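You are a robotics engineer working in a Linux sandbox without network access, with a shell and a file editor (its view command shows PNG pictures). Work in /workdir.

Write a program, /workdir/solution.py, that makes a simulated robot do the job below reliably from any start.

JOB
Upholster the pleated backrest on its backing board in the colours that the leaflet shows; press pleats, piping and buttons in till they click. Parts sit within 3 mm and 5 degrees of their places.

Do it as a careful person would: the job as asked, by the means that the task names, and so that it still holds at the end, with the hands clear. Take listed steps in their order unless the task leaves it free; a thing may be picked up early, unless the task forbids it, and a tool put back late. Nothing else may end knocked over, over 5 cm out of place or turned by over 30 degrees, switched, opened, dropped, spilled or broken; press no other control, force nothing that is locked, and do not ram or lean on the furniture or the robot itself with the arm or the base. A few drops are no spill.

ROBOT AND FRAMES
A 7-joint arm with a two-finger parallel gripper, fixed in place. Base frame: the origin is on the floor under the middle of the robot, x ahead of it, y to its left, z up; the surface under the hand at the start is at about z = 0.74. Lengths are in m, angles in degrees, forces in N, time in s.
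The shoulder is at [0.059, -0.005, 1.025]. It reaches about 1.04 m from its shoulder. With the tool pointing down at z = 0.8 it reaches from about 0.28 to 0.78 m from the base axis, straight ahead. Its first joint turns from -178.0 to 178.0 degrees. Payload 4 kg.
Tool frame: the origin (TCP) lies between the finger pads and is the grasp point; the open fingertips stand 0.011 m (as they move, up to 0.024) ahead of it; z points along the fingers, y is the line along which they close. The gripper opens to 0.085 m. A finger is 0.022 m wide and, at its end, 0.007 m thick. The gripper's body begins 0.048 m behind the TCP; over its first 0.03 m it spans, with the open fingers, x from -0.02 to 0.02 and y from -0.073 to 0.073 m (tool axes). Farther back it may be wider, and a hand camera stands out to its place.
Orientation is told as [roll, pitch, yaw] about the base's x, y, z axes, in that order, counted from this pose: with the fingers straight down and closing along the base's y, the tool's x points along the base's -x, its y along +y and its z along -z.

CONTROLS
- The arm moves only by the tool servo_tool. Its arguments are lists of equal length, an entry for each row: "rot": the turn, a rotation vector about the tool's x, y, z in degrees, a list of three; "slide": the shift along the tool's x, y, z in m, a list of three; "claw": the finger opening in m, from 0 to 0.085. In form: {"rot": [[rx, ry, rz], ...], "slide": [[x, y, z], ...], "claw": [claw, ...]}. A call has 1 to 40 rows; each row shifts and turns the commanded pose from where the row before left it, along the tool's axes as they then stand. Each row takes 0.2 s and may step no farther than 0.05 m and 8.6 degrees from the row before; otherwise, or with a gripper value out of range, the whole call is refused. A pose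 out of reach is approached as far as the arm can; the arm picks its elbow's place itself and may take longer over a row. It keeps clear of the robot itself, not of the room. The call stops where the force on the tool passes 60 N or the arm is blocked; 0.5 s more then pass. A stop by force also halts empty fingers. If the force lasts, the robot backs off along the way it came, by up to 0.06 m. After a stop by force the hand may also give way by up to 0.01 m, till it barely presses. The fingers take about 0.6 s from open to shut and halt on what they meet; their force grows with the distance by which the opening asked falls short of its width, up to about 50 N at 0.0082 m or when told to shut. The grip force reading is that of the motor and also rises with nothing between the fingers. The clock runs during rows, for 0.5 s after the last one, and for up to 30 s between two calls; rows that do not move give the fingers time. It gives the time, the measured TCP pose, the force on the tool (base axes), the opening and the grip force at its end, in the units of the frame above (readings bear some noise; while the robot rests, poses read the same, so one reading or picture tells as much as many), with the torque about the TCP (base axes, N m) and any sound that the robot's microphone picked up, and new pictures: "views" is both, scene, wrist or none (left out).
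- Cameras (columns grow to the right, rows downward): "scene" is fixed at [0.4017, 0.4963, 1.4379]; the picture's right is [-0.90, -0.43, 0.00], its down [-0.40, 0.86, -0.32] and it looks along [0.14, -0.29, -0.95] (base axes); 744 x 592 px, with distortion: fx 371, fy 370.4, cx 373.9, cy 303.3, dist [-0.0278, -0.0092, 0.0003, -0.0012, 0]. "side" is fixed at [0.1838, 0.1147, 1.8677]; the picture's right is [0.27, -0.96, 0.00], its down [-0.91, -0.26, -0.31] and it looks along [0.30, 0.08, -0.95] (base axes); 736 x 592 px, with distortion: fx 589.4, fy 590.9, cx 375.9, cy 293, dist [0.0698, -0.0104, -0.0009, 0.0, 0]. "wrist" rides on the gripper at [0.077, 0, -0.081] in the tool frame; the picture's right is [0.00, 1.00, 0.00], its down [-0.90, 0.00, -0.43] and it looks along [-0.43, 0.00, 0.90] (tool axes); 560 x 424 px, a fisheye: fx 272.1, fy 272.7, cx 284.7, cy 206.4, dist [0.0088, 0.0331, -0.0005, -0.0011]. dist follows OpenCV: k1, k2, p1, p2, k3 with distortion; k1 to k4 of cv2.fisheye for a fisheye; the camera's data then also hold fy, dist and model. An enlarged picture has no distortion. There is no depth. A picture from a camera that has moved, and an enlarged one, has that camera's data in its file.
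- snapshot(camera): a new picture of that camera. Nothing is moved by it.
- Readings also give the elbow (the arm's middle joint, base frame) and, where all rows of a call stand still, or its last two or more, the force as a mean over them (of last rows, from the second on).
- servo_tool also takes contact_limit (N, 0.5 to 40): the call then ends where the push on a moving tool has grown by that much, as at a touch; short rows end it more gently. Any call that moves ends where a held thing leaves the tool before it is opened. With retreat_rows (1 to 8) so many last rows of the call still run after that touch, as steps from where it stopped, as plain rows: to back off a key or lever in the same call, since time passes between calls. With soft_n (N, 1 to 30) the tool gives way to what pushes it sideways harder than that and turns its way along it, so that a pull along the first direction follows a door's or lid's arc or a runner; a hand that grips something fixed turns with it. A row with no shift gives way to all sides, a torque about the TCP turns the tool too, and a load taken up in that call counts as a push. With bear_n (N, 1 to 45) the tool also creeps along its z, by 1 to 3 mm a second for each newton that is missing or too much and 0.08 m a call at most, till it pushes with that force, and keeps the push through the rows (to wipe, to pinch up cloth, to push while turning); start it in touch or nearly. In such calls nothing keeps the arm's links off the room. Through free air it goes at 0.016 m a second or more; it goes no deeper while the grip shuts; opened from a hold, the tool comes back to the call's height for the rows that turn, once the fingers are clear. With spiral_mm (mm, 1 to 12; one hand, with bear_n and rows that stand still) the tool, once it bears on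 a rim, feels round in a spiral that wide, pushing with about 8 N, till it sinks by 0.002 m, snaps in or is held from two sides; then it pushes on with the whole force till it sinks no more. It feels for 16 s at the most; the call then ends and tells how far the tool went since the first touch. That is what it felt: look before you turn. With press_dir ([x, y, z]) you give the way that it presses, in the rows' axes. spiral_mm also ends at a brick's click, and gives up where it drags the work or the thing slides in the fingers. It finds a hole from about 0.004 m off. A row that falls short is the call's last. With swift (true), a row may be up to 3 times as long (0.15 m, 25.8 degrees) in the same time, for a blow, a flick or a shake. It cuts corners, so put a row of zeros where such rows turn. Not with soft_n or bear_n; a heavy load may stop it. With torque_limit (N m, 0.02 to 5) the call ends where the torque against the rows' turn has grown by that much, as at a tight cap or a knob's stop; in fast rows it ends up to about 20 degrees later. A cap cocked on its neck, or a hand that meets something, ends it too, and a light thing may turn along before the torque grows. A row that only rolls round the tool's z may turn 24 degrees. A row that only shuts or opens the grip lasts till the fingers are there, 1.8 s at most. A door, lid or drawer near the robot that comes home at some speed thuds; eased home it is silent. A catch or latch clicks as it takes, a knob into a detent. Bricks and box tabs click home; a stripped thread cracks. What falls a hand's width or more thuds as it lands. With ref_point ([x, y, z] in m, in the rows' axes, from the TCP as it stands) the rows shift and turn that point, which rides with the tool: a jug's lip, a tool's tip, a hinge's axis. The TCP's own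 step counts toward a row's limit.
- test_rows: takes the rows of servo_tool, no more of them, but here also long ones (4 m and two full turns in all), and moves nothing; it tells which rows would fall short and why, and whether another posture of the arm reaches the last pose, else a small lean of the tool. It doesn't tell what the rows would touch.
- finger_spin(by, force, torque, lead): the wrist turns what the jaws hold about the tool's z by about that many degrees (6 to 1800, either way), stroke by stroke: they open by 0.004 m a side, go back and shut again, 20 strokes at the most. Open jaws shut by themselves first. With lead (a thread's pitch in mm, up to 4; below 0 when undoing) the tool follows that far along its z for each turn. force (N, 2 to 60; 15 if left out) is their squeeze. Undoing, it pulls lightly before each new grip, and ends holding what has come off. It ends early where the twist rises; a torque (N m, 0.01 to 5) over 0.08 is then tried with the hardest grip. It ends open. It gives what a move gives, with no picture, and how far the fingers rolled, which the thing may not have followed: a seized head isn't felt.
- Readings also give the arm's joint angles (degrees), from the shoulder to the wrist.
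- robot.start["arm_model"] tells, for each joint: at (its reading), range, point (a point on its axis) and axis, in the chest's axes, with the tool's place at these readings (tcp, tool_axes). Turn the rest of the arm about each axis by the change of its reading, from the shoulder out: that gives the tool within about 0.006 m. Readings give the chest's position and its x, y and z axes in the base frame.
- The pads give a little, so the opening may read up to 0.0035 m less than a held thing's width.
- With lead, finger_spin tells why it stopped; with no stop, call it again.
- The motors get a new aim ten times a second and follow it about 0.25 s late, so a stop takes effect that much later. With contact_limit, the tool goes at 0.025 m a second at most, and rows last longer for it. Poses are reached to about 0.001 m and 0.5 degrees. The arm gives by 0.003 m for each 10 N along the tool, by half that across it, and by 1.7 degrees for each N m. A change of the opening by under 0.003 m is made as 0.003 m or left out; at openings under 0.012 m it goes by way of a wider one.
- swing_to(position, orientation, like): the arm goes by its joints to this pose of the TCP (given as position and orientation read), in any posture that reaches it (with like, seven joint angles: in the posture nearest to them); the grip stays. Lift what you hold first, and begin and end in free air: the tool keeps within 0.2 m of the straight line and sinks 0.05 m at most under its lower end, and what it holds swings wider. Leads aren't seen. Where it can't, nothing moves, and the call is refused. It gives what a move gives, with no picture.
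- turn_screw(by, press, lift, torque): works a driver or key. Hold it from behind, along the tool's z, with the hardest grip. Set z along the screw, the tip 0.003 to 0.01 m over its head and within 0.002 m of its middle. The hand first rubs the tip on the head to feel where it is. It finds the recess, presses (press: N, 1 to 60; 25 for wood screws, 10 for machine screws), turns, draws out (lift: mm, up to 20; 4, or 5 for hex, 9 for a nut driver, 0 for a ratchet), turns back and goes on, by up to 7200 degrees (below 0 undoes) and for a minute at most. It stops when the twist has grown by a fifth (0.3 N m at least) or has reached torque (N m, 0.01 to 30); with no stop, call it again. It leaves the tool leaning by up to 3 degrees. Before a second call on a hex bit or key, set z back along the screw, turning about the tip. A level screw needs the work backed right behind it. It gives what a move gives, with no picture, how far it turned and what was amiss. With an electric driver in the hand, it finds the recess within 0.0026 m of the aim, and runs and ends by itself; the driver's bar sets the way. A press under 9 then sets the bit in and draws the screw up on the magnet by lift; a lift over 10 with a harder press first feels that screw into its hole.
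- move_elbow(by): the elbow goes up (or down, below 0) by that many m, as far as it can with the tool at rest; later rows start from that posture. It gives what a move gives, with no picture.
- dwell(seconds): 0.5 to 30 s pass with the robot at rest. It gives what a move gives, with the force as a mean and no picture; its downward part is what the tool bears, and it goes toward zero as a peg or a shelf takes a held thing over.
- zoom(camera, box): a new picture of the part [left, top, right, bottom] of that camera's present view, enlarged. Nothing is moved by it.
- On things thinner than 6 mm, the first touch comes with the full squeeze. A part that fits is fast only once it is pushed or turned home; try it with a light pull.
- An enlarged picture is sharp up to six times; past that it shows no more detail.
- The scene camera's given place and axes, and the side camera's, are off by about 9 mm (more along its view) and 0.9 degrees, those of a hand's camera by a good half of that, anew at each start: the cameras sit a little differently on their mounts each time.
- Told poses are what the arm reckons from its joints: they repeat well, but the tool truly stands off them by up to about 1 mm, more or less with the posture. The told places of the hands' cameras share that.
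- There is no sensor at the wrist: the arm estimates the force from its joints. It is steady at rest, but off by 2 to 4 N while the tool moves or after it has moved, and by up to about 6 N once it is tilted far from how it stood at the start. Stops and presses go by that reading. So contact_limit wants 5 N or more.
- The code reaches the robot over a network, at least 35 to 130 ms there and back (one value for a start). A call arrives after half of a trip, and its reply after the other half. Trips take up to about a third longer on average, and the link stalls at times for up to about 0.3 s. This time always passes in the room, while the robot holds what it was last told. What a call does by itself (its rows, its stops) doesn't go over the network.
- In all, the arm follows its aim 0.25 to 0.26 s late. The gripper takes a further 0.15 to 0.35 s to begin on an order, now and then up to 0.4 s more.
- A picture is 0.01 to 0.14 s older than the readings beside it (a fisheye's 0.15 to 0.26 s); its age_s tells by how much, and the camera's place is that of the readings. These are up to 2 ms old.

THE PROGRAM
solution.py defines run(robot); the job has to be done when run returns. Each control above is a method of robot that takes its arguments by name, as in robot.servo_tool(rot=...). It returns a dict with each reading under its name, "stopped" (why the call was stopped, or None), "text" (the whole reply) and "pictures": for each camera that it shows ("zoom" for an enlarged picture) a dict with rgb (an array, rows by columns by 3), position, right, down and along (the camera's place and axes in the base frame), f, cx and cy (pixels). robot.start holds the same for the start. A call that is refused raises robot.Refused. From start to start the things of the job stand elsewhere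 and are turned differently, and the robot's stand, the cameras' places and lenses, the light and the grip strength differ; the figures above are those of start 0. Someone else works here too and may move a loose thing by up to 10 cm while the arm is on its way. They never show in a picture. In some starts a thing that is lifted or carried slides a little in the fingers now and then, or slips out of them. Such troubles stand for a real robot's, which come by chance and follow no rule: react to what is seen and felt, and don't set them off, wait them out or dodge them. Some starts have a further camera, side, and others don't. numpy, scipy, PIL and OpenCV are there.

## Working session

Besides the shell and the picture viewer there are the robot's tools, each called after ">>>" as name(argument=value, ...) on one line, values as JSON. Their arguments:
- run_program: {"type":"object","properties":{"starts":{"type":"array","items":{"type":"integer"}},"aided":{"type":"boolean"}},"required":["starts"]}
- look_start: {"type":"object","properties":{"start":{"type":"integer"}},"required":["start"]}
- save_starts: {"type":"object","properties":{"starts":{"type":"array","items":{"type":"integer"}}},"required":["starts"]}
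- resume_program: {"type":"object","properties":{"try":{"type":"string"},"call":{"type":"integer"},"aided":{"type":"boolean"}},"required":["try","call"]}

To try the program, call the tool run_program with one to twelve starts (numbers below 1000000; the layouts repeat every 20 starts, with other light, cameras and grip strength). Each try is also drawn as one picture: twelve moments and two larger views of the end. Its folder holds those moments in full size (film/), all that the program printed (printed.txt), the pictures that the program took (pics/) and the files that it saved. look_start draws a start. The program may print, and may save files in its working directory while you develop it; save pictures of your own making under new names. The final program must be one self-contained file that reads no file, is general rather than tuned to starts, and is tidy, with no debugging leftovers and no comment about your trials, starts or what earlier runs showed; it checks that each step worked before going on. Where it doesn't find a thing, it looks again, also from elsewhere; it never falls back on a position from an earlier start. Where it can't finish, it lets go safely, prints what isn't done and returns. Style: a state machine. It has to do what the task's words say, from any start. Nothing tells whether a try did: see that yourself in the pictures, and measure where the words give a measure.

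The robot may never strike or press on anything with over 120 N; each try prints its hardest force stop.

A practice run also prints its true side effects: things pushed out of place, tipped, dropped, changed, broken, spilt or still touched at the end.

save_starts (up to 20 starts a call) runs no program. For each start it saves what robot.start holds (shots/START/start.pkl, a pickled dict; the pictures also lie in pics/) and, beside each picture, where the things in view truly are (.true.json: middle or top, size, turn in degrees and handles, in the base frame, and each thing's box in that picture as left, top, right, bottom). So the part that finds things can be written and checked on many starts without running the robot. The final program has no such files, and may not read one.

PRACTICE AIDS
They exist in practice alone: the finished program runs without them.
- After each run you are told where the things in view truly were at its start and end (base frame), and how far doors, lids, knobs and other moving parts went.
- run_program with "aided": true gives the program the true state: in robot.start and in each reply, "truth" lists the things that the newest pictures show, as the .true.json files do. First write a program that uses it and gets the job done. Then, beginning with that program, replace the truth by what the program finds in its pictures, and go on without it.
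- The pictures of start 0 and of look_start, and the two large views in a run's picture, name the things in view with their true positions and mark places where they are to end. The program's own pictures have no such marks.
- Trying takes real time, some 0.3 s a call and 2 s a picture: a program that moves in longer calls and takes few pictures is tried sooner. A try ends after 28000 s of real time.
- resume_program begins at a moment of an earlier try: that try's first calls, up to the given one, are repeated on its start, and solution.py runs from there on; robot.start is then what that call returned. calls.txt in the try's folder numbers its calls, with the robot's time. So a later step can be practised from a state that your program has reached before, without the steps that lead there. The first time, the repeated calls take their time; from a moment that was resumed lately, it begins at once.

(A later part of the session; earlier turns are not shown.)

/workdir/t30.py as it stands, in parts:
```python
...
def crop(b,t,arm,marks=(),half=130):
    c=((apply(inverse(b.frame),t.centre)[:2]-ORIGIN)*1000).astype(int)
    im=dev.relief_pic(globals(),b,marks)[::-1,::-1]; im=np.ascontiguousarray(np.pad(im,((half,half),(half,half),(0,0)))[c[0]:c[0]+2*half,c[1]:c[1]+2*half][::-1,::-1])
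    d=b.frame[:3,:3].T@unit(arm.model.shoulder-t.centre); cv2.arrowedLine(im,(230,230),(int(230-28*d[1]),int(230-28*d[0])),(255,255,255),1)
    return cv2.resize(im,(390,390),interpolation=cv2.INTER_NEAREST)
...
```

>>> run_program(starts=[1007,2311,4560,7718,9033,12345,23459,31416,54322,77774,86421,99992])

```text
start 1007: the program ran to its end; ended at 1095 s after 530 calls; force stops 0; side effects: none; picture: runs/040_start1007/film.png
truly, at the start (base frame, m): vinyl bolster middle [0.468, -0.253, 0.76], turned -88.0 degrees; vinyl bolster middle [0.492, -0.348, 0.76], turned -91.0 degrees; vinyl pleat middle [0.322, 0.083, 0.758], turned -15.0 degrees; vinyl pleat middle [0.587, 0.287, 0.758], turned -85.0 degrees; vinyl pleat middle [0.362, 0.394, 0.758], turned -95.0 degrees; vinyl pleat middle [0.57, 0.216, 0.758], turned -90.0 degrees; vinyl pleat middle [0.403, 0.319, 0.758], turned -88.0 degrees; tufting button middle [0.294, 0.31, 0.747], turned 164.0 degrees; tufting button middle [0.666, 0.424, 0.748], turned -33.0 degrees; tufting button middle [0.528, 0.151, 0.754], turned 61.0 degrees; tufting button middle [0.519, 0.451, 0.747], turned 178.0 degrees; tufting button middle [0.362, 0.219, 0.747], turned 146.0 degrees; tufting button middle [0.543, 0.334, 0.748], turned -15.0 degrees; piping strip middle [0.346, -0.535, 0.746], turned -116.0 degrees; piping strip middle [0.566, -0.406, 0.762], turned -90.0 degrees; piping strip middle [0.394, -0.45, 0.762], turned -90.0 degrees
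truly, at the end (base frame, m): vinyl bolster middle [0.593, -0.02, 0.772], turned 180.0 degrees; vinyl bolster middle [0.397, -0.02, 0.772], turned 180.0 degrees; vinyl pleat middle [0.495, -0.144, 0.77], turned -90.0 degrees; vinyl pleat middle [0.495, -0.082, 0.77], turned -90.0 degrees; vinyl pleat middle [0.495, -0.02, 0.77], turned -90.0 degrees; vinyl pleat middle [0.495, 0.042, 0.77], turned -90.0 degrees; vinyl pleat middle [0.495, 0.104, 0.77], turned -90.0 degrees; tufting button middle [0.593, -0.12, 0.774], turned -135.0 degrees; tufting button middle [0.397, -0.02, 0.774], turned -75.0 degrees; tufting button middle [0.593, 0.08, 0.774], turned -112.0 degrees; tufting button middle [0.397, 0.08, 0.774], turned -97.0 degrees; tufting button middle [0.593, -0.02, 0.774], turned -110.0 degrees; tufting button middle [0.397, -0.12, 0.774], turned 6.0 degrees; piping strip middle [0.495, -0.051, 0.769], turned -90.0 degrees; piping strip middle [0.495, 0.073, 0.769], turned -90.0 degrees; piping strip middle [0.495, 0.011, 0.769], turned -90.0 degrees
The leaflet shows: white, teal, blue, teal, white
Setback: the hand was stopped on its way: stopped in row 15: the held thing left the tool; the commanded pose is now the measured one
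The backrest is done.

start 2311: the program ran to its end; ended at 1299 s after 611 calls; force stops 0; side effects: none; picture: runs/040_start2311/film.png
truly, at the start (base frame, m): vinyl bolster middle [0.7, 0.0, 0.76], turned -51.0 degrees; vinyl bolster middle [0.788, -0.038, 0.76], turned -45.0 degrees; vinyl pleat middle [0.318, 0.291, 0.758], turned -51.0 degrees; vinyl pleat middle [0.39, 0.465, 0.758], turned -49.0 degrees; vinyl pleat middle [0.225, 0.404, 0.758], turned -45.0 degrees; vinyl pleat middle [0.445, 0.401, 0.758], turned -37.0 degrees; vinyl pleat middle [0.258, 0.337, 0.758], turned 133.0 degrees; tufting button middle [0.226, 0.489, 0.747], turned -72.0 degrees; tufting button middle [0.248, 0.536, 0.747], turned 156.0 degrees; tufting button middle [0.371, 0.661, 0.746], turned 65.0 degrees; tufting button middle [0.362, 0.137, 0.748], turned -148.0 degrees; tufting button middle [0.161, 0.406, 0.748], turned 44.0 degrees; tufting button middle [0.423, 0.575, 0.748], turned 124.0 degrees; piping strip middle [0.961, -0.128, 0.746], turned 100.0 degrees; piping strip middle [0.899, -0.028, 0.762], turned -45.0 degrees; piping strip middle [0.826, -0.265, 0.746], turned 103.0 degrees
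truly, at the end (base frame, m): vinyl bolster middle [0.645, 0.264, 0.772], turned 45.0 degrees; vinyl bolster middle [0.507, 0.125, 0.772], turned -135.0 degrees; vinyl pleat middle [0.664, 0.107, 0.77], turned -45.0 degrees; vinyl pleat middle [0.62, 0.151, 0.77], turned -45.0 degrees; vinyl pleat middle [0.576, 0.195, 0.77], turned -45.0 degrees; vinyl pleat middle [0.532, 0.238, 0.77], turned -45.0 degrees; vinyl pleat middle [0.489, 0.282, 0.77], turned 135.0 degrees; tufting button middle [0.436, 0.196, 0.774], turned 146.0 degrees; tufting button middle [0.507, 0.125, 0.774], turned 110.0 degrees; tufting button middle [0.716, 0.193, 0.774], turned 144.0 degrees; tufting button middle [0.575, 0.335, 0.774], turned -93.0 degrees; tufting button middle [0.646, 0.264, 0.774], turned -30.0 degrees; tufting button middle [0.578, 0.055, 0.774], turned 135.0 degrees; piping strip middle [0.642, 0.129, 0.769], turned 135.0 degrees; piping strip middle [0.598, 0.173, 0.769], turned 135.0 degrees; piping strip middle [0.554, 0.216, 0.769], turned 135.0 degrees
The leaflet shows: white, teal, blue, teal, white
The backrest is done.

start 4560: the program ran to its end; ended at 1678 s after 764 calls; force stops 0; side effects: none; picture: runs/040_start4560/film.png
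truly, at the start (base frame, m): vinyl bolster middle [0.716, -0.005, 0.76], turned -44.0 degrees; vinyl bolster middle [0.788, -0.038, 0.76], turned -45.0 degrees; vinyl pleat middle [0.325, 0.224, 0.758], turned -143.0 degrees; vinyl pleat middle [0.406, 0.471, 0.758], turned -45.0 degrees; vinyl pleat middle [0.206, 0.375, 0.758], turned -49.0 degrees; vinyl pleat middle [0.428, 0.363, 0.758], turned -46.0 degrees; vinyl pleat middle [0.282, 0.347, 0.758], turned -45.0 degrees; tufting button middle [0.456, 0.334, 0.747], turned 148.0 degrees; tufting button middle [0.206, 0.47, 0.747], turned 173.0 degrees; tufting button middle [0.271, 0.578, 0.744], turned -156.0 degrees; tufting button middle [0.243, 0.51, 0.747], turned 124.0 degrees; tufting button middle [0.375, 0.635, 0.748], turned 152.0 degrees; tufting button middle [0.426, 0.559, 0.747], turned -24.0 degrees; piping strip middle [0.861, -0.25, 0.746], turned 127.0 degrees; piping strip middle [0.829, -0.065, 0.749], turned 135.0 degrees; piping strip middle [0.809, -0.181, 0.762], turned -45.0 degrees
truly, at the end (base frame, m): vinyl bolster middle [0.507, 0.125, 0.772], turned -135.0 degrees; vinyl bolster middle [0.645, 0.264, 0.772], turned 45.0 degrees; vinyl pleat middle [0.664, 0.107, 0.77], turned 135.0 degrees; vinyl pleat middle [0.532, 0.238, 0.77], turned -45.0 degrees; vinyl pleat middle [0.576, 0.195, 0.77], turned -45.0 degrees; vinyl pleat middle [0.62, 0.151, 0.77], turned -45.0 degrees; vinyl pleat middle [0.489, 0.282, 0.77], turned -45.0 degrees; tufting button middle [0.578, 0.055, 0.774], turned -59.0 degrees; tufting button middle [0.575, 0.335, 0.774], turned 149.0 degrees; tufting button middle [0.716, 0.193, 0.774], turned 140.0 degrees; tufting button middle [0.646, 0.264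, 0.774], turned 141.0 degrees; tufting button middle [0.507, 0.125, 0.774], turned -171.0 degrees; tufting button middle [0.436, 0.196, 0.774], turned 138.0 degrees; piping strip middle [0.554, 0.216, 0.769], turned 135.0 degrees; piping strip middle [0.642, 0.129, 0.769], turned 135.0 degrees; piping strip middle [0.51, 0.26, 0.769], turned -45.0 degrees
The leaflet shows: white, teal, blue, teal, white
Setback: the pleat slipped out of the fingers
Setback: the hand cannot get at a strip
Setback: the hand cannot get at a strip
Setback: the hand cannot get at a strip
Setback: the strip does not come free
Setback: the button slipped out of the fingers
The backrest is done.

start 7718: the program ran to its end; ended at 1356 s after 600 calls; force stops 0; side effects: none; picture: runs/040_start7718/film.png
truly, at the start (base frame, m): vinyl bolster middle [0.581, 0.167, 0.76], turned -47.0 degrees; vinyl bolster middle [0.649, 0.119, 0.76], turned -49.0 degrees; vinyl pleat middle [0.196, 0.441, 0.758], turned -42.0 degrees; vinyl pleat middle [0.25, 0.616, 0.758], turned -45.0 degrees; vinyl pleat middle [0.061, 0.529, 0.758], turned -55.0 degrees; vinyl pleat middle [0.31, 0.554, 0.758], turned -47.0 degrees; vinyl pleat middle [0.121, 0.46, 0.758], turned -48.0 degrees; tufting button middle [0.398, 0.666, 0.747], turned 147.0 degrees; tufting button middle [0.327, 0.488, 0.747], turned 149.0 degrees; tufting button middle [0.14, 0.603, 0.748], turned -49.0 degrees; tufting button middle [0.198, 0.347, 0.748], turned 86.0 degrees; tufting button middle [0.253, 0.737, 0.748], turned -76.0 degrees; tufting button middle [0.152, 0.707, 0.747], turned 103.0 degrees; piping strip middle [0.636, -0.008, 0.762], turned -45.0 degrees; piping strip middle [0.76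, -0.077, 0.746], turned 143.0 degrees; piping strip middle [0.863, 0.066, 0.746], turned 127.0 degrees
truly, at the end (base frame, m): vinyl bolster middle [0.504, 0.405, 0.772], turned -135.0 degrees; vinyl bolster middle [0.366, 0.267, 0.772], turned 45.0 degrees; vinyl pleat middle [0.523, 0.248, 0.77], turned -45.0 degrees; vinyl pleat middle [0.479, 0.292, 0.77], turned -45.0 degrees; vinyl pleat middle [0.435, 0.336, 0.77], turned -45.0 degrees; vinyl pleat middle [0.391, 0.38, 0.77], turned -45.0 degrees; vinyl pleat middle [0.347, 0.424, 0.77], turned -45.0 degrees; tufting button middle [0.575, 0.335, 0.774], turned 129.0 degrees; tufting button middle [0.504, 0.405, 0.774], turned -179.0 degrees; tufting button middle [0.366, 0.267, 0.774], turned -119.0 degrees; tufting button middle [0.433, 0.476, 0.774], turned -179.0 degrees; tufting button middle [0.436, 0.196, 0.774], turned 144.0 degrees; tufting button middle [0.295, 0.337, 0.774], turned -22.0 degrees; piping strip middle [0.369, 0.402, 0.769], turned -45.0 degrees; piping strip middle [0.457, 0.314, 0.769], turned 135.0 degrees; piping strip middle [0.501, 0.27, 0.769], turned 135.0 degrees
The leaflet shows: white, teal, blue, teal, white
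Setback: the fingers did not close on the pleat
The backrest is done.

start 9033: the program ran to its end; ended at 1022 s after 499 calls; force stops 0; side effects: none; picture: runs/040_start9033/film.png
truly, at the start (base frame, m): vinyl bolster middle [0.137, -0.495, 0.76], turned -130.0 degrees; vinyl bolster middle [0.097, -0.572, 0.76], turned -137.0 degrees; vinyl pleat middle [0.329, -0.13, 0.758], turned 123.0 degrees; vinyl pleat middle [0.609, -0.181, 0.758], turned -132.0 degrees; vinyl pleat middle [0.545, -0.013, 0.758], turned -135.0 degrees; vinyl pleat middle [0.556, -0.25, 0.758], turned -135.0 degrees; vinyl pleat middle [0.46, -0.029, 0.758], turned 54.0 degrees; tufting button middle [0.466, -0.193, 0.747], turned 69.0 degrees; tufting button middle [0.445, -0.138, 0.747], turned 123.0 degrees; tufting button middle [0.749, -0.175, 0.747], turned -93.0 degrees; tufting button middle [0.546, 0.071, 0.747], turned 12.0 degrees; tufting button middle [0.659, -0.316, 0.748], turned 169.0 degrees; tufting button middle [0.632, -0.003, 0.747], turned 49.0 degrees; piping strip middle [-0.008, -0.566, 0.762], turned -135.0 degrees; piping strip middle [0.113, -0.687, 0.762], turned -135.0 degrees; piping strip middle [0.035, -0.803, 0.746], turned -102.0 degrees
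truly, at the end (base frame, m): vinyl bolster middle [0.267, -0.294, 0.772], turned -45.0 degrees; vinyl bolster middle [0.405, -0.434, 0.772], turned 135.0 degrees; vinyl pleat middle [0.248, -0.452, 0.77], turned 45.0 degrees; vinyl pleat middle [0.292, -0.408, 0.77], turned -135.0 degrees; vinyl pleat middle [0.336, -0.364, 0.77], turned -135.0 degrees; vinyl pleat middle [0.38, -0.32, 0.77], turned -135.0 degrees; vinyl pleat middle [0.424, -0.276, 0.77], turned 45.0 degrees; tufting button middle [0.476, -0.363, 0.774], turned 34.0 degrees; tufting button middle [0.405, -0.433, 0.774], turned 62.0 degrees; tufting button middle [0.196, -0.366, 0.774], turned -105.0 degrees; tufting button middle [0.337, -0.224, 0.774], turned -124.0 degrees; tufting button middle [0.267, -0.295, 0.774], turned 20.0 degrees; tufting button middle [0.334, -0.504, 0.774], turned 25.0 degrees; piping strip middle [0.358, -0.342, 0.769], turned -135.0 degrees; piping strip middle [0.402, -0.298, 0.769], turned -135.0 degrees; piping strip middle [0.27, -0.43, 0.769], turned 45.0 degrees
The leaflet shows: white, teal, blue, teal, white
The backrest is done.

start 12345: the program ran to its end; ended at 1112 s after 537 calls; force stops 0; side effects: none; picture: runs/040_start12345/film.png
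truly, at the start (base frame, m): vinyl bolster middle [0.449, -0.245, 0.76], turned -87.0 degrees; vinyl bolster middle [0.463, -0.321, 0.76], turned -90.0 degrees; vinyl pleat middle [0.373, 0.221, 0.758], turned -98.0 degrees; vinyl pleat middle [0.59, 0.291, 0.758], turned -92.0 degrees; vinyl pleat middle [0.395, 0.376, 0.758], turned -90.0 degrees; vinyl pleat middle [0.57, 0.216, 0.758], turned -90.0 degrees; vinyl pleat middle [0.395, 0.296, 0.758], turned -90.0 degrees; tufting button middle [0.525, 0.448, 0.747], turned 42.0 degrees; tufting button middle [0.3, 0.372, 0.747], turned 112.0 degrees; tufting button middle [0.569, 0.371, 0.772], turned 43.0 degrees; tufting button middle [0.492, 0.161, 0.753], turned 61.0 degrees; tufting button middle [0.383, 0.432, 0.747], turned 171.0 degrees; tufting button middle [0.656, 0.375, 0.748], turned 72.0 degrees; piping strip middle [0.679, -0.398, 0.746], turned -7.0 degrees; piping strip middle [0.388, -0.509, 0.746], turned -78.0 degrees; piping strip middle [0.605, -0.534, 0.746], turned 94.0 degrees
truly, at the end (base frame, m): vinyl bolster middle [0.397, -0.021, 0.772], turned 180.0 degrees; vinyl bolster middle [0.593, -0.02, 0.772], turned -180.0 degrees; vinyl pleat middle [0.495, -0.144, 0.77], turned -90.0 degrees; vinyl pleat middle [0.495, -0.082, 0.77], turned -90.0 degrees; vinyl pleat middle [0.495, -0.02, 0.77], turned -90.0 degrees; vinyl pleat middle [0.495, 0.042, 0.77], turned -90.0 degrees; vinyl pleat middle [0.495, 0.104, 0.77], turned -90.0 degrees; tufting button middle [0.397, 0.08, 0.774], turned -65.0 degrees; tufting button middle [0.397, -0.02, 0.774], turned 101.0 degrees; tufting button middle [0.593, 0.08, 0.774], turned 42.0 degrees; tufting button middle [0.593, -0.12, 0.774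], turned -105.0 degrees; tufting button middle [0.593, -0.02, 0.774], turned 113.0 degrees; tufting button middle [0.397, -0.12, 0.774], turned 136.0 degrees; piping strip middle [0.495, 0.011, 0.769], turned -90.0 degrees; piping strip middle [0.495, -0.051, 0.769], turned -90.0 degrees; piping strip middle [0.495, -0.113, 0.769], turned 90.0 degrees
The leaflet shows: white, teal, blue, teal, white
Setback: the pleat slipped out of the fingers
The backrest is done.

start 23459: the program ran to its end; ended at 1171 s after 573 calls; force stops 0; side effects: none; picture: runs/040_start23459/film.png
truly, at the start (base frame, m): vinyl bolster middle [0.156, -0.498, 0.76], turned -138.0 degrees; vinyl bolster middle [0.091, -0.564, 0.76], turned -137.0 degrees; vinyl pleat middle [0.423, -0.114, 0.758], turned -134.0 degrees; vinyl pleat middle [0.596, -0.19, 0.758], turned -134.0 degrees; vinyl pleat middle [0.534, 0.009, 0.758], turned -139.0 degrees; vinyl pleat middle [0.537, -0.225, 0.758], turned -136.0 degrees; vinyl pleat middle [0.491, -0.059, 0.758], turned -131.0 degrees; tufting button middle [0.711, -0.07, 0.747], turned 47.0 degrees; tufting button middle [0.786, -0.162, 0.747], turned -51.0 degrees; tufting button middle [0.81, -0.188, 0.747], turned 76.0 degrees; tufting button middle [0.423, -0.215, 0.754], turned -6.0 degrees; tufting button middle [0.64, -0.32, 0.748], turned -119.0 degrees; tufting button middle [0.629, -0.145, 0.748], turned 108.0 degrees; piping strip middle [-0.008, -0.566, 0.762], turned -135.0 degrees; piping strip middle [0.22, -0.716, 0.746], turned 136.0 degrees; piping strip middle [0.027, -0.765, 0.746], turned -97.0 degrees
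truly, at the end (base frame, m): vinyl bolster middle [0.405, -0.434, 0.772], turned 135.0 degrees; vinyl bolster middle [0.266, -0.295, 0.772], turned -45.0 degrees; vinyl pleat middle [0.248, -0.452, 0.77], turned -135.0 degrees; vinyl pleat middle [0.292, -0.408, 0.77], turned -135.0 degrees; vinyl pleat middle [0.336, -0.364, 0.77], turned -135.0 degrees; vinyl pleat middle [0.38, -0.32, 0.77], turned -135.0 degrees; vinyl pleat middle [0.424, -0.276, 0.77], turned -135.0 degrees; tufting button middle [0.196, -0.366, 0.774], turned 24.0 degrees; tufting button middle [0.267, -0.295, 0.774], turned -82.0 degrees; tufting button middle [0.337, -0.224, 0.774], turned 33.0 degrees; tufting button middle [0.476, -0.363, 0.774], turned 106.0 degrees; tufting button middle [0.334, -0.504, 0.774], turned 165.0 degrees; tufting button middle [0.405, -0.433, 0.774], turned 50.0 degrees; piping strip middle [0.402, -0.298, 0.769], turned -135.0 degrees; piping strip middle [0.358, -0.342, 0.769], turned 45.0 degrees; piping strip middle [0.27, -0.43, 0.769], turned 45.0 degrees
The leaflet shows: white, teal, blue, teal, white
Setback: the fingers met something on their way to a button
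The backrest is done.

start 31416: the program ran to its end; ended at 1132 s after 546 calls; force stops 0; side effects: none; picture: runs/040_start31416/film.png
truly, at the start (base frame, m): vinyl bolster middle [0.644, 0.085, 0.76], turned -45.0 degrees; vinyl bolster middle [0.748, 0.06, 0.76], turned -45.0 degrees; vinyl pleat middle [0.263, 0.372, 0.758], turned -48.0 degrees; vinyl pleat middle [0.355, 0.558, 0.758], turned -42.0 degrees; vinyl pleat middle [0.136, 0.497, 0.758], turned 178.0 degrees; vinyl pleat middle [0.387, 0.493, 0.758], turned -45.0 degrees; vinyl pleat middle [0.187, 0.39, 0.758], turned -44.0 degrees; tufting button middle [0.246, 0.685, 0.747], turned 169.0 degrees; tufting button middle [0.32, 0.681, 0.747], turned 172.0 degrees; tufting button middle [0.18, 0.621, 0.747], turned 151.0 degrees; tufting button middle [0.424, 0.43, 0.753], turned -179.0 degrees; tufting button middle [0.231, 0.543, 0.748], turned 145.0 degrees; tufting button middle [0.313, 0.627, 0.772], turned -45.0 degrees; piping strip middle [0.82, -0.168, 0.746], turned 140.0 degrees; piping strip middle [0.829, 0.043, 0.762], turned -45.0 degrees; piping strip middle [0.738, -0.11, 0.762], turned -45.0 degrees
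truly, at the end (base frame, m): vinyl bolster middle [0.575, 0.335, 0.772], turned -135.0 degrees; vinyl bolster middle [0.437, 0.196, 0.772], turned -135.0 degrees; vinyl pleat middle [0.418, 0.353, 0.77], turned -45.0 degrees; vinyl pleat middle [0.462, 0.309, 0.77], turned -45.0 degrees; vinyl pleat middle [0.506, 0.265, 0.77], turned 135.0 degrees; vinyl pleat middle [0.549, 0.221, 0.77], turned -45.0 degrees; vinyl pleat middle [0.593, 0.178, 0.77], turned -45.0 degrees; tufting button middle [0.436, 0.196, 0.774], turned -90.0 degrees; tufting button middle [0.507, 0.125, 0.774], turned 144.0 degrees; tufting button middle [0.366, 0.267, 0.774], turned 148.0 degrees; tufting button middle [0.575, 0.335, 0.774], turned -43.0 degrees; tufting button middle [0.646, 0.264, 0.774], turned -143.0 degrees; tufting button middle [0.504, 0.405, 0.774], turned -35.0 degrees; piping strip middle [0.527, 0.243, 0.769], turned 135.0 degrees; piping strip middle [0.484, 0.287, 0.769], turned -45.0 degrees; piping strip middle [0.44, 0.331, 0.769], turned -45.0 degrees
The leaflet shows: white, teal, blue, teal, white
The backrest is done.

start 54322: the program ran to its end; ended at 1321 s after 621 calls; force stops 0; side effects: none; picture: runs/040_start54322/film.png
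truly, at the start (base frame, m): vinyl bolster middle [0.651, 0.088, 0.76], turned -43.0 degrees; vinyl bolster middle [0.739, 0.065, 0.76], turned -46.0 degrees; vinyl pleat middle [0.267, 0.371, 0.758], turned -45.0 degrees; vinyl pleat middle [0.332, 0.535, 0.758], turned -53.0 degrees; vinyl pleat middle [0.112, 0.52, 0.758], turned 138.0 degrees; vinyl pleat middle [0.392, 0.485, 0.758], turned -45.0 degrees; vinyl pleat middle [0.211, 0.418, 0.758], turned -45.0 degrees; tufting button middle [0.111, 0.398, 0.747], turned -59.0 degrees; tufting button middle [0.231, 0.25, 0.747], turned -75.0 degrees; tufting button middle [0.461, 0.555, 0.747], turned -50.0 degrees; tufting button middle [0.299, 0.296, 0.754], turned 127.0 degrees; tufting button middle [0.472, 0.473, 0.748], turned 110.0 degrees; tufting button middle [0.16, 0.47, 0.748], turned 13.0 degrees; piping strip middle [0.768, -0.228, 0.746], turned -116.0 degrees; piping strip middle [0.875, -0.069, 0.746], turned 160.0 degrees; piping strip middle [0.738, -0.11, 0.762], turned -45.0 degrees
truly, at the end (base frame, m): vinyl bolster middle [0.575, 0.334, 0.772], turned 45.0 degrees; vinyl bolster middle [0.436, 0.196, 0.772], turned -135.0 degrees; vinyl pleat middle [0.593, 0.177, 0.77], turned -45.0 degrees; vinyl pleat middle [0.549, 0.221, 0.77], turned -45.0 degrees; vinyl pleat middle [0.506, 0.265, 0.77], turned 135.0 degrees; vinyl pleat middle [0.462, 0.309, 0.77], turned -45.0 degrees; vinyl pleat middle [0.418, 0.353, 0.77], turned -45.0 degrees; tufting button middle [0.366, 0.267, 0.774], turned -66.0 degrees; tufting button middle [0.436, 0.196, 0.774], turned -103.0 degrees; tufting button middle [0.507, 0.125, 0.774], turned -60.0 degrees; tufting button middle [0.504, 0.405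, 0.774], turned 154.0 degrees; tufting button middle [0.575, 0.334, 0.774], turned -90.0 degrees; tufting button middle [0.646, 0.264, 0.774], turned 135.0 degrees; piping strip middle [0.484, 0.287, 0.769], turned 135.0 degrees; piping strip middle [0.571, 0.199, 0.769], turned 135.0 degrees; piping strip middle [0.44, 0.331, 0.769], turned -45.0 degrees
The leaflet shows: white, teal, blue, teal, white
Setback: the fingers did not close on the strip
The backrest is done.

start 77774: the program ran to its end; ended at 1095 s after 541 calls; force stops 0; side effects: none; picture: runs/040_start77774/film.png
truly, at the start (base frame, m): vinyl bolster middle [0.645, 0.086, 0.76], turned -50.0 degrees; vinyl bolster middle [0.692, -0.003, 0.76], turned -44.0 degrees; vinyl pleat middle [0.284, 0.348, 0.758], turned -33.0 degrees; vinyl pleat middle [0.337, 0.522, 0.758], turned -48.0 degrees; vinyl pleat middle [0.159, 0.477, 0.758], turned -58.0 degrees; vinyl pleat middle [0.392, 0.485, 0.758], turned -45.0 degrees; vinyl pleat middle [0.213, 0.409, 0.758], turned -47.0 degrees; tufting button middle [0.206, 0.636, 0.747], turned 138.0 degrees; tufting button middle [0.42, 0.408, 0.755], turned 94.0 degrees; tufting button middle [0.472, 0.485, 0.747], turned -50.0 degrees; tufting button middle [0.25, 0.564, 0.772], turned -45.0 degrees; tufting button middle [0.467, 0.587, 0.747], turned 64.0 degrees; tufting button middle [0.298, 0.751, 0.743], turned 130.0 degrees; piping strip middle [0.707, -0.079, 0.762], turned -45.0 degrees; piping strip middle [0.884, -0.08, 0.746], turned -56.0 degrees; piping strip middle [0.754, -0.184, 0.746], turned -41.0 degrees
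truly, at the end (base frame, m): vinyl bolster middle [0.575, 0.335, 0.772], turned -135.0 degrees; vinyl bolster middle [0.437, 0.196, 0.772], turned -135.0 degrees; vinyl pleat middle [0.593, 0.177, 0.77], turned -45.0 degrees; vinyl pleat middle [0.549, 0.221, 0.77], turned -45.0 degrees; vinyl pleat middle [0.506, 0.265, 0.77], turned -45.0 degrees; vinyl pleat middle [0.462, 0.309, 0.77], turned -45.0 degrees; vinyl pleat middle [0.418, 0.353, 0.77], turned -45.0 degrees; tufting button middle [0.507, 0.125, 0.774], turned -91.0 degrees; tufting button middle [0.646, 0.264, 0.774], turned -92.0 degrees; tufting button middle [0.436, 0.196, 0.774], turned -90.0 degrees; tufting button middle [0.504, 0.405, 0.774], turned -35.0 degrees; tufting button middle [0.575, 0.334, 0.774], turned -60.0 degrees; tufting button middle [0.366, 0.267, 0.774], turned -131.0 degrees; piping strip middle [0.44, 0.331, 0.769], turned -45.0 degrees; piping strip middle [0.528, 0.243, 0.769], turned -45.0 degrees; piping strip middle [0.484, 0.287, 0.769], turned -45.0 degrees
The leaflet shows: white, teal, blue, teal, white
The backrest is done.

start 86421: the program ran to its end; ended at 1126 s after 548 calls; force stops 0; side effects: none; picture: runs/040_start86421/film.png
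truly, at the start (base frame, m): vinyl bolster middle [0.44, -0.443, 0.76], turned -90.0 degrees; vinyl bolster middle [0.445, -0.537, 0.76], turned -89.0 degrees; vinyl pleat middle [0.321, -0.187, 0.758], turned -15.0 degrees; vinyl pleat middle [0.553, 0.09, 0.758], turned -90.0 degrees; vinyl pleat middle [0.395, 0.176, 0.758], turned -90.0 degrees; vinyl pleat middle [0.57, 0.016, 0.758], turned -90.0 degrees; vinyl pleat middle [0.373, 0.102, 0.758], turned -86.0 degrees; tufting button middle [0.346, 0.22, 0.747], turned -105.0 degrees; tufting button middle [0.432, -0.007, 0.747], turned 141.0 degrees; tufting button middle [0.359, 0.009, 0.747], turned 126.0 degrees; tufting button middle [0.554, 0.134, 0.748], turned -22.0 degrees; tufting button middle [0.429, 0.237, 0.748], turned -163.0 degrees; tufting button middle [0.685, 0.237, 0.747], turned 118.0 degrees; piping strip middle [0.551, -0.722, 0.746], turned -101.0 degrees; piping strip middle [0.566, -0.606, 0.762], turned -90.0 degrees; piping strip middle [0.349, -0.724, 0.746], turned -49.0 degrees
truly, at the end (base frame, m): vinyl bolster middle [0.593, -0.22, 0.772], turned 0.0 degrees; vinyl bolster middle [0.397, -0.22, 0.772], turned 180.0 degrees; vinyl pleat middle [0.495, -0.344, 0.77], turned -90.0 degrees; vinyl pleat middle [0.495, -0.282, 0.77], turned -90.0 degrees; vinyl pleat middle [0.495, -0.22, 0.77], turned -90.0 degrees; vinyl pleat middle [0.495, -0.158, 0.77], turned -90.0 degrees; vinyl pleat middle [0.495, -0.096, 0.77], turned -90.0 degrees; tufting button middle [0.593, -0.12, 0.774], turned -135.0 degrees; tufting button middle [0.593, -0.22, 0.774], turned -133.0 degrees; tufting button middle [0.397, -0.22, 0.774], turned 75.0 degrees; tufting button middle [0.397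, -0.32, 0.774], turned 15.0 degrees; tufting button middle [0.593, -0.32, 0.774], turned 134.0 degrees; tufting button middle [0.397, -0.12, 0.774], turned 67.0 degrees; piping strip middle [0.495, -0.251, 0.769], turned -90.0 degrees; piping strip middle [0.495, -0.127, 0.769], turned 90.0 degrees; piping strip middle [0.495, -0.313, 0.769], turned 90.0 degrees
The leaflet shows: white, teal, blue, teal, white
Setback: the button slipped out of the fingers
The backrest is done.

start 99992: the program ran to its end; ended at 1102 s after 579 calls; force stops 0; side effects: none; picture: runs/040_start99992/film.png
truly, at the start (base frame, m): vinyl bolster middle [0.5, -0.2, 0.76], turned -88.0 degrees; vinyl bolster middle [0.491, -0.29, 0.76], turned 88.0 degrees; vinyl pleat middle [0.393, 0.21, 0.758], turned -179.0 degrees; vinyl pleat middle [0.649, 0.337, 0.758], turned -84.0 degrees; vinyl pleat middle [0.471, 0.44, 0.758], turned -105.0 degrees; vinyl pleat middle [0.62, 0.266, 0.758], turned -90.0 degrees; vinyl pleat middle [0.478, 0.34, 0.758], turned -82.0 degrees; tufting button middle [0.786, 0.482, 0.747], turned 58.0 degrees; tufting button middle [0.658, 0.214, 0.747], turned 22.0 degrees; tufting button middle [0.634, 0.391, 0.747], turned 132.0 degrees; tufting button middle [0.575, 0.422, 0.772], turned -90.0 degrees; tufting button middle [0.362, 0.495, 0.748], turned 109.0 degrees; tufting button middle [0.535, 0.192, 0.754], turned 38.0 degrees; piping strip middle [0.444, -0.356, 0.762], turned -90.0 degrees; piping strip middle [0.704, -0.322, 0.746], turned -152.0 degrees; piping strip middle [0.667, -0.478, 0.746], turned 125.0 degrees
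truly, at the end (base frame, m): vinyl bolster middle [0.643, 0.031, 0.772], turned -180.0 degrees; vinyl bolster middle [0.447, 0.029, 0.772], turned 0.0 degrees; vinyl pleat middle [0.545, -0.094, 0.77], turned 90.0 degrees; vinyl pleat middle [0.545, 0.092, 0.77], turned -90.0 degrees; vinyl pleat middle [0.545, 0.03, 0.77], turned -90.0 degrees; vinyl pleat middle [0.545, -0.032, 0.77], turned -90.0 degrees; vinyl pleat middle [0.545, 0.154, 0.77], turned -90.0 degrees; tufting button middle [0.643, 0.03, 0.774], turned -81.0 degrees; tufting button middle [0.447, 0.03, 0.774], turned -75.0 degrees; tufting button middle [0.447, -0.07, 0.774], turned -106.0 degrees; tufting button middle [0.643, 0.13, 0.774], turned -95.0 degrees; tufting button middle [0.447, 0.13, 0.774], turned 123.0 degrees; tufting button middle [0.643, -0.07, 0.774], turned -44.0 degrees; piping strip middle [0.545, 0.123, 0.769], turned -90.0 degrees; piping strip middle [0.545, -0.063, 0.769], turned -90.0 degrees; piping strip middle [0.545, -0.001, 0.769], turned 90.0 degrees
The leaflet shows: white, teal, blue, teal, white
Setback: the button slipped out of the fingers
The backrest is done.
```

```bash
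cd /workdir && md5sum solution.py bak/final_040.py && ls runs | grep '^040' && ls runs/040_start4560 runs/040_start4560/film
```

```text
0a596b0525c0487387f831a27146ae69  solution.py
0a596b0525c0487387f831a27146ae69  bak/final_040.py
040_start1007
040_start12345
040_start2311
040_start23459
040_start31416
040_start4560
040_start54322
040_start7718
040_start77774
040_start86421
040_start9033
040_start99992
runs/040_start4560:
calls.txt
film
film.png
pics
printed.txt
solution.py

runs/040_start4560/film:
00_0s.png
01_68s.png
02_111s.png
03_155s.png
04_224s.png
05_342s.png
06_543s.png
07_788s.png
08_1069s.png
09_1256s.png
10_1470s.png
11_1678s.png
```

View /workdir/runs/040_start4560/film.png

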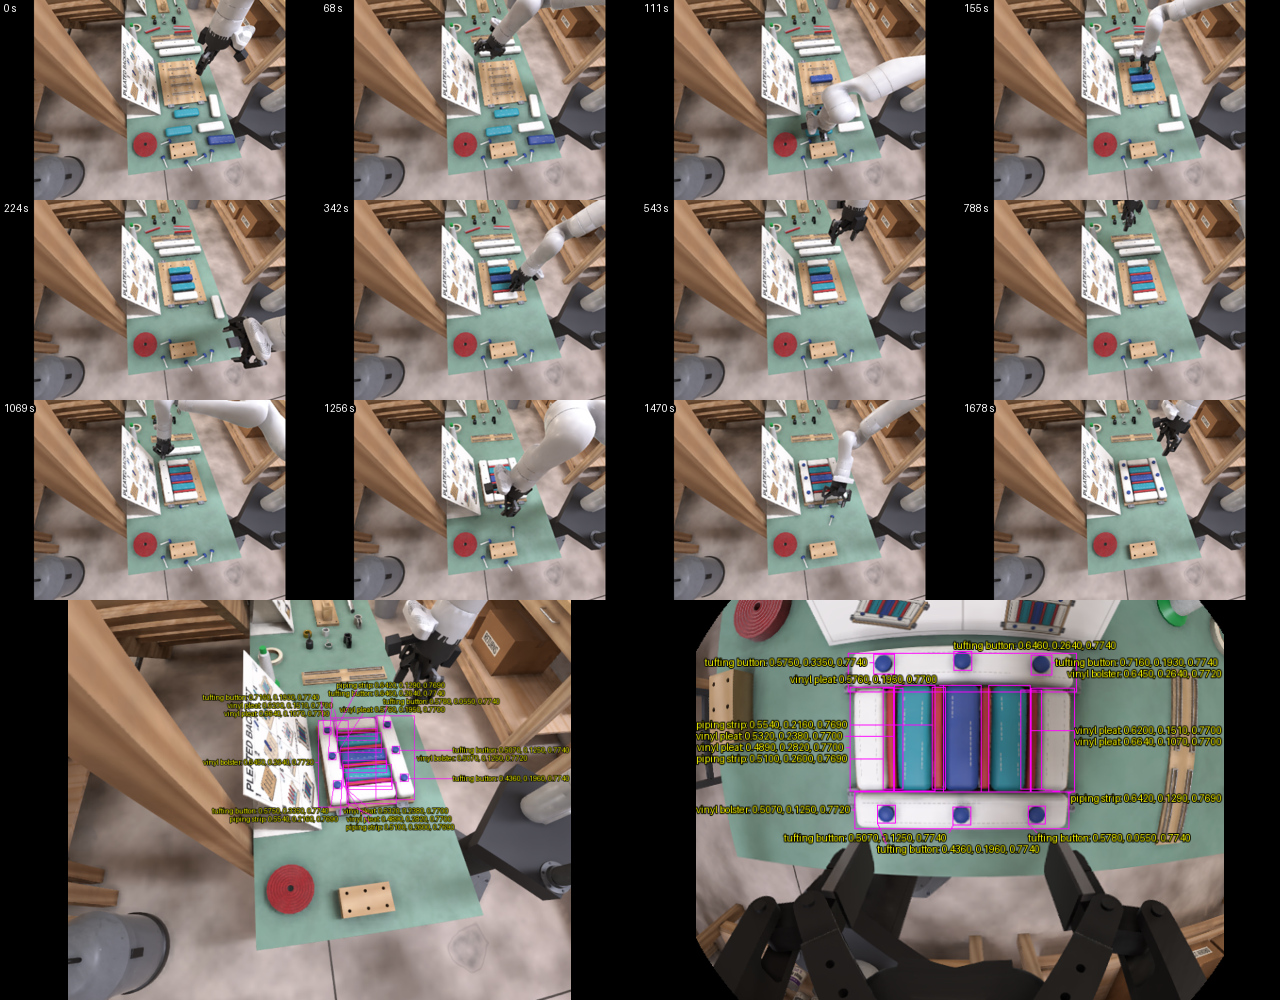

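```bash
cd /workdir && for s in 1007 2311 4560 7718 9033 12345 23459 31416 54322 77774 86421 99992; do echo "== $s: $(ls runs/040_start$s/pics | grep -c png) pics; last: $(ls runs/040_start$s/pics | grep png | tail -3 | tr '\n' ' ')"; cat runs/040_start$s/printed.txt | cut -c1-160; done; python3 - <<'E'
from PIL import Image, ImageDraw
import glob
S=[1007,2311,4560,7718,9033,12345,23459,31416,54322,77774,86421,99992]
for part,ss in enumerate([S[:6],S[6:]]):
    M=Image.new('RGB',(3*560,2*424))
    for i,s in enumerate(ss):
        f=sorted(glob.glob(f'runs/040_start{s}/pics/*wrist*.png'),key=lambda p:int(p.split('/')[-1].split('_')[0]))
        im=Image.open(f[-1]).convert('RGB').resize((560,424))
        ImageDraw.Draw(im).text((4,4),f'{s} {f[-1].split("/")[-1]}',fill=(255,255,0))
        M.paste(im,((i%3)*560,(i//3)*424))
    M.save(f'/tmp/end_{part}.png')
E
```

```text
== 1007: 105 pics; last: 563_zoom.png 570_zoom.png 572_zoom.png 
The leaflet shows: white, teal, blue, teal, white
Setback: the hand was stopped on its way: stopped in row 15: the held thing left the tool; the commanded pose is now the measured one
The backrest is done.
== 2311: 110 pics; last: 643_zoom.png 649_zoom.png 652_zoom.png 
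The leaflet shows: white, teal, blue, teal, white
The backrest is done.
== 4560: 172 pics; last: 798_zoom.png 805_zoom.png 809_zoom.png 
The leaflet shows: white, teal, blue, teal, white
Setback: the pleat slipped out of the fingers
Setback: the hand cannot get at a strip
Setback: the hand cannot get at a strip
Setback: the hand cannot get at a strip
Setback: the strip does not come free
Setback: the button slipped out of the fingers
The backrest is done.
== 7718: 113 pics; last: 634_zoom.png 640_zoom.png 643_zoom.png 
The leaflet shows: white, teal, blue, teal, white
Setback: the fingers did not close on the pleat
The backrest is done.
== 9033: 93 pics; last: 529_zoom.png 536_zoom.png 538_zoom.png 
The leaflet shows: white, teal, blue, teal, white
The backrest is done.
== 12345: 104 pics; last: 569_zoom.png 575_zoom.png 577_zoom.png 
The leaflet shows: white, teal, blue, teal, white
Setback: the pleat slipped out of the fingers
The backrest is done.
== 23459: 113 pics; last: 607_zoom.png 613_zoom.png 617_zoom.png 
The leaflet shows: white, teal, blue, teal, white
Setback: the fingers met something on their way to a button
The backrest is done.
== 31416: 98 pics; last: 580_zoom.png 586_zoom.png 589_zoom.png 
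The leaflet shows: white, teal, blue, teal, white
The backrest is done.
== 54322: 113 pics; last: 655_zoom.png 661_zoom.png 664_zoom.png 
The leaflet shows: white, teal, blue, teal, white
Setback: the fingers did not close on the strip
The backrest is done.
== 77774: 99 pics; last: 574_zoom.png 580_zoom.png 584_zoom.png 
The leaflet shows: white, teal, blue, teal, white
The backrest is done.
== 86421: 107 pics; last: 580_zoom.png 586_zoom.png 590_zoom.png 
The leaflet shows: white, teal, blue, teal, white
Setback: the button slipped out of the fingers
The backrest is done.
== 99992: 104 pics; last: 612_zoom.png 618_zoom.png 620_zoom.png 
The leaflet shows: white, teal, blue, teal, white
Setback: the button slipped out of the fingers
The backrest is done.
```

```bash
cd /workdir && python3 - <<'E'
from PIL import Image, ImageDraw
import glob
S=[1007,2311,4560,7718,9033,12345,23459,31416,54322,77774,86421,99992]
for part,ss in enumerate([S[:6],S[6:]]):
    M=Image.new('RGB',(3*530,2*400))
    for i,s in enumerate(ss):
        im=Image.open(f'runs/040_start{s}/film.png').convert('RGB').crop((695,600,1225,1000))
        ImageDraw.Draw(im).text((4,385),f'{s}',fill=(255,255,255))
        M.paste(im,((i%3)*530,(i//3)*400))
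    M.save(f'/tmp/end_{part}.png')
E
```

```text
(no output)
```

View /tmp/end_0.png

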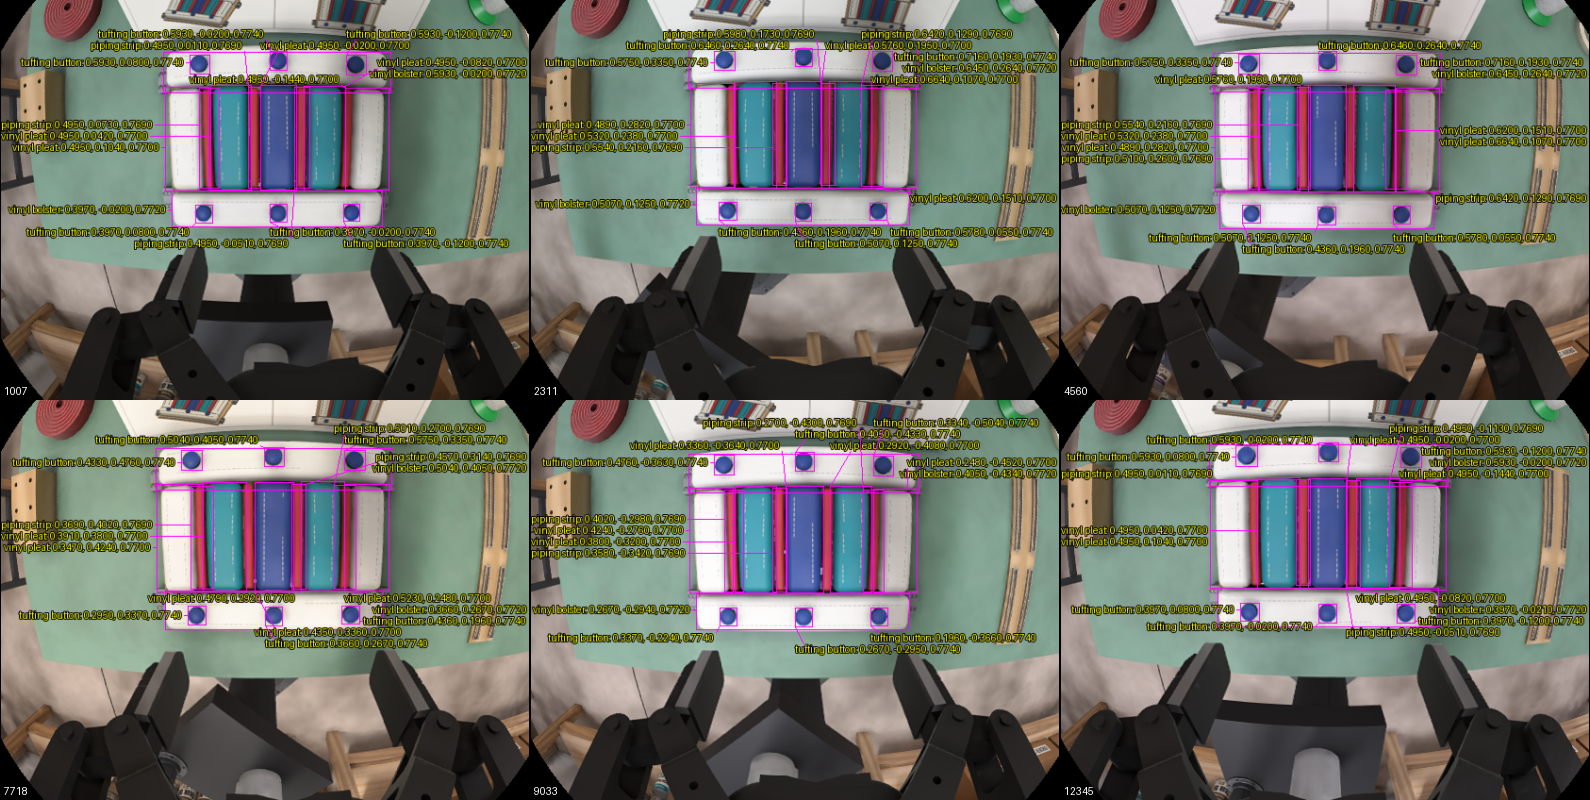

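View /tmp/end_1.png

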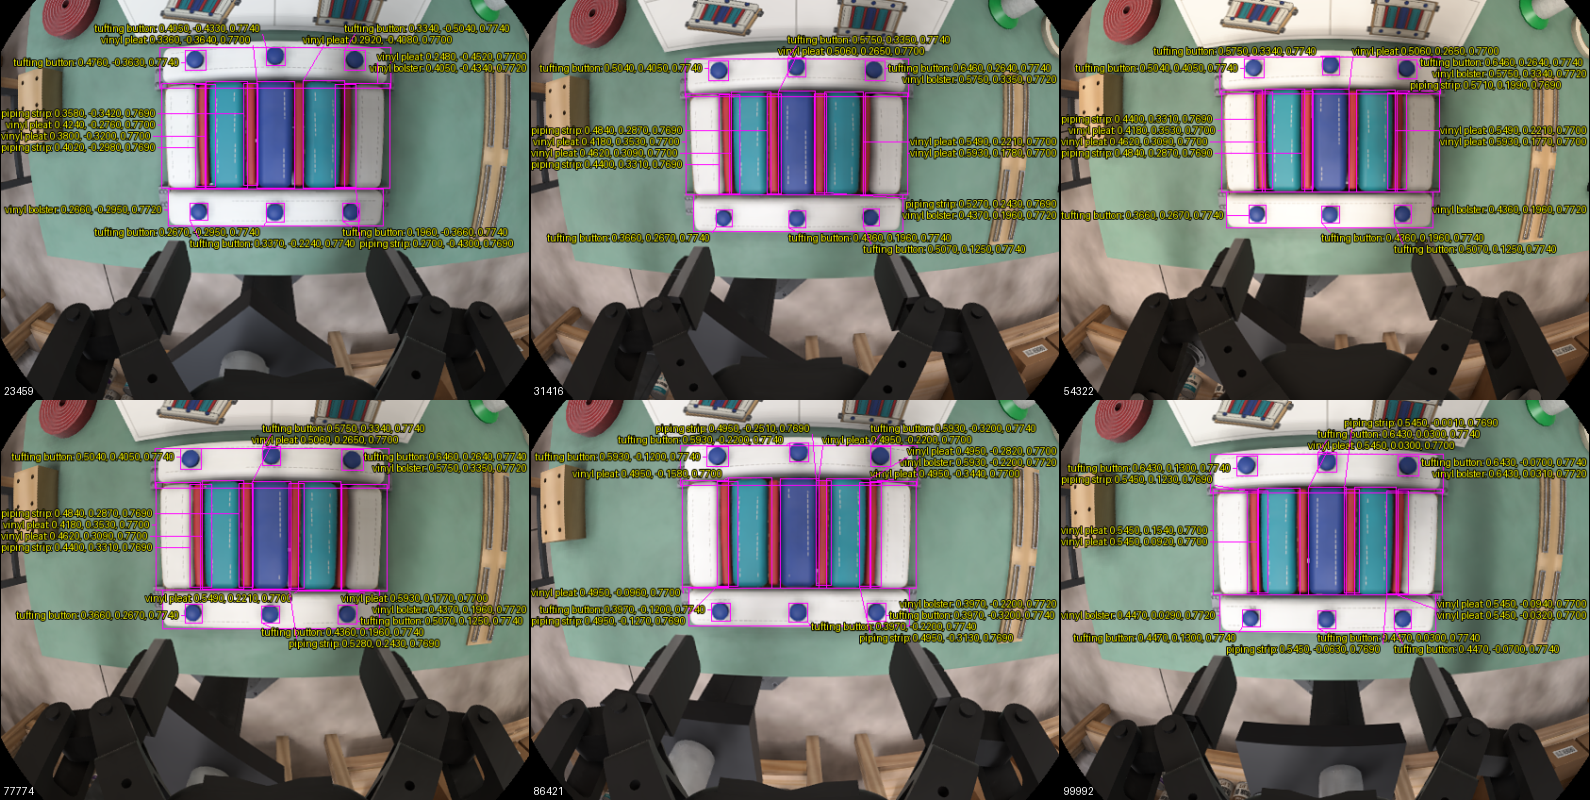

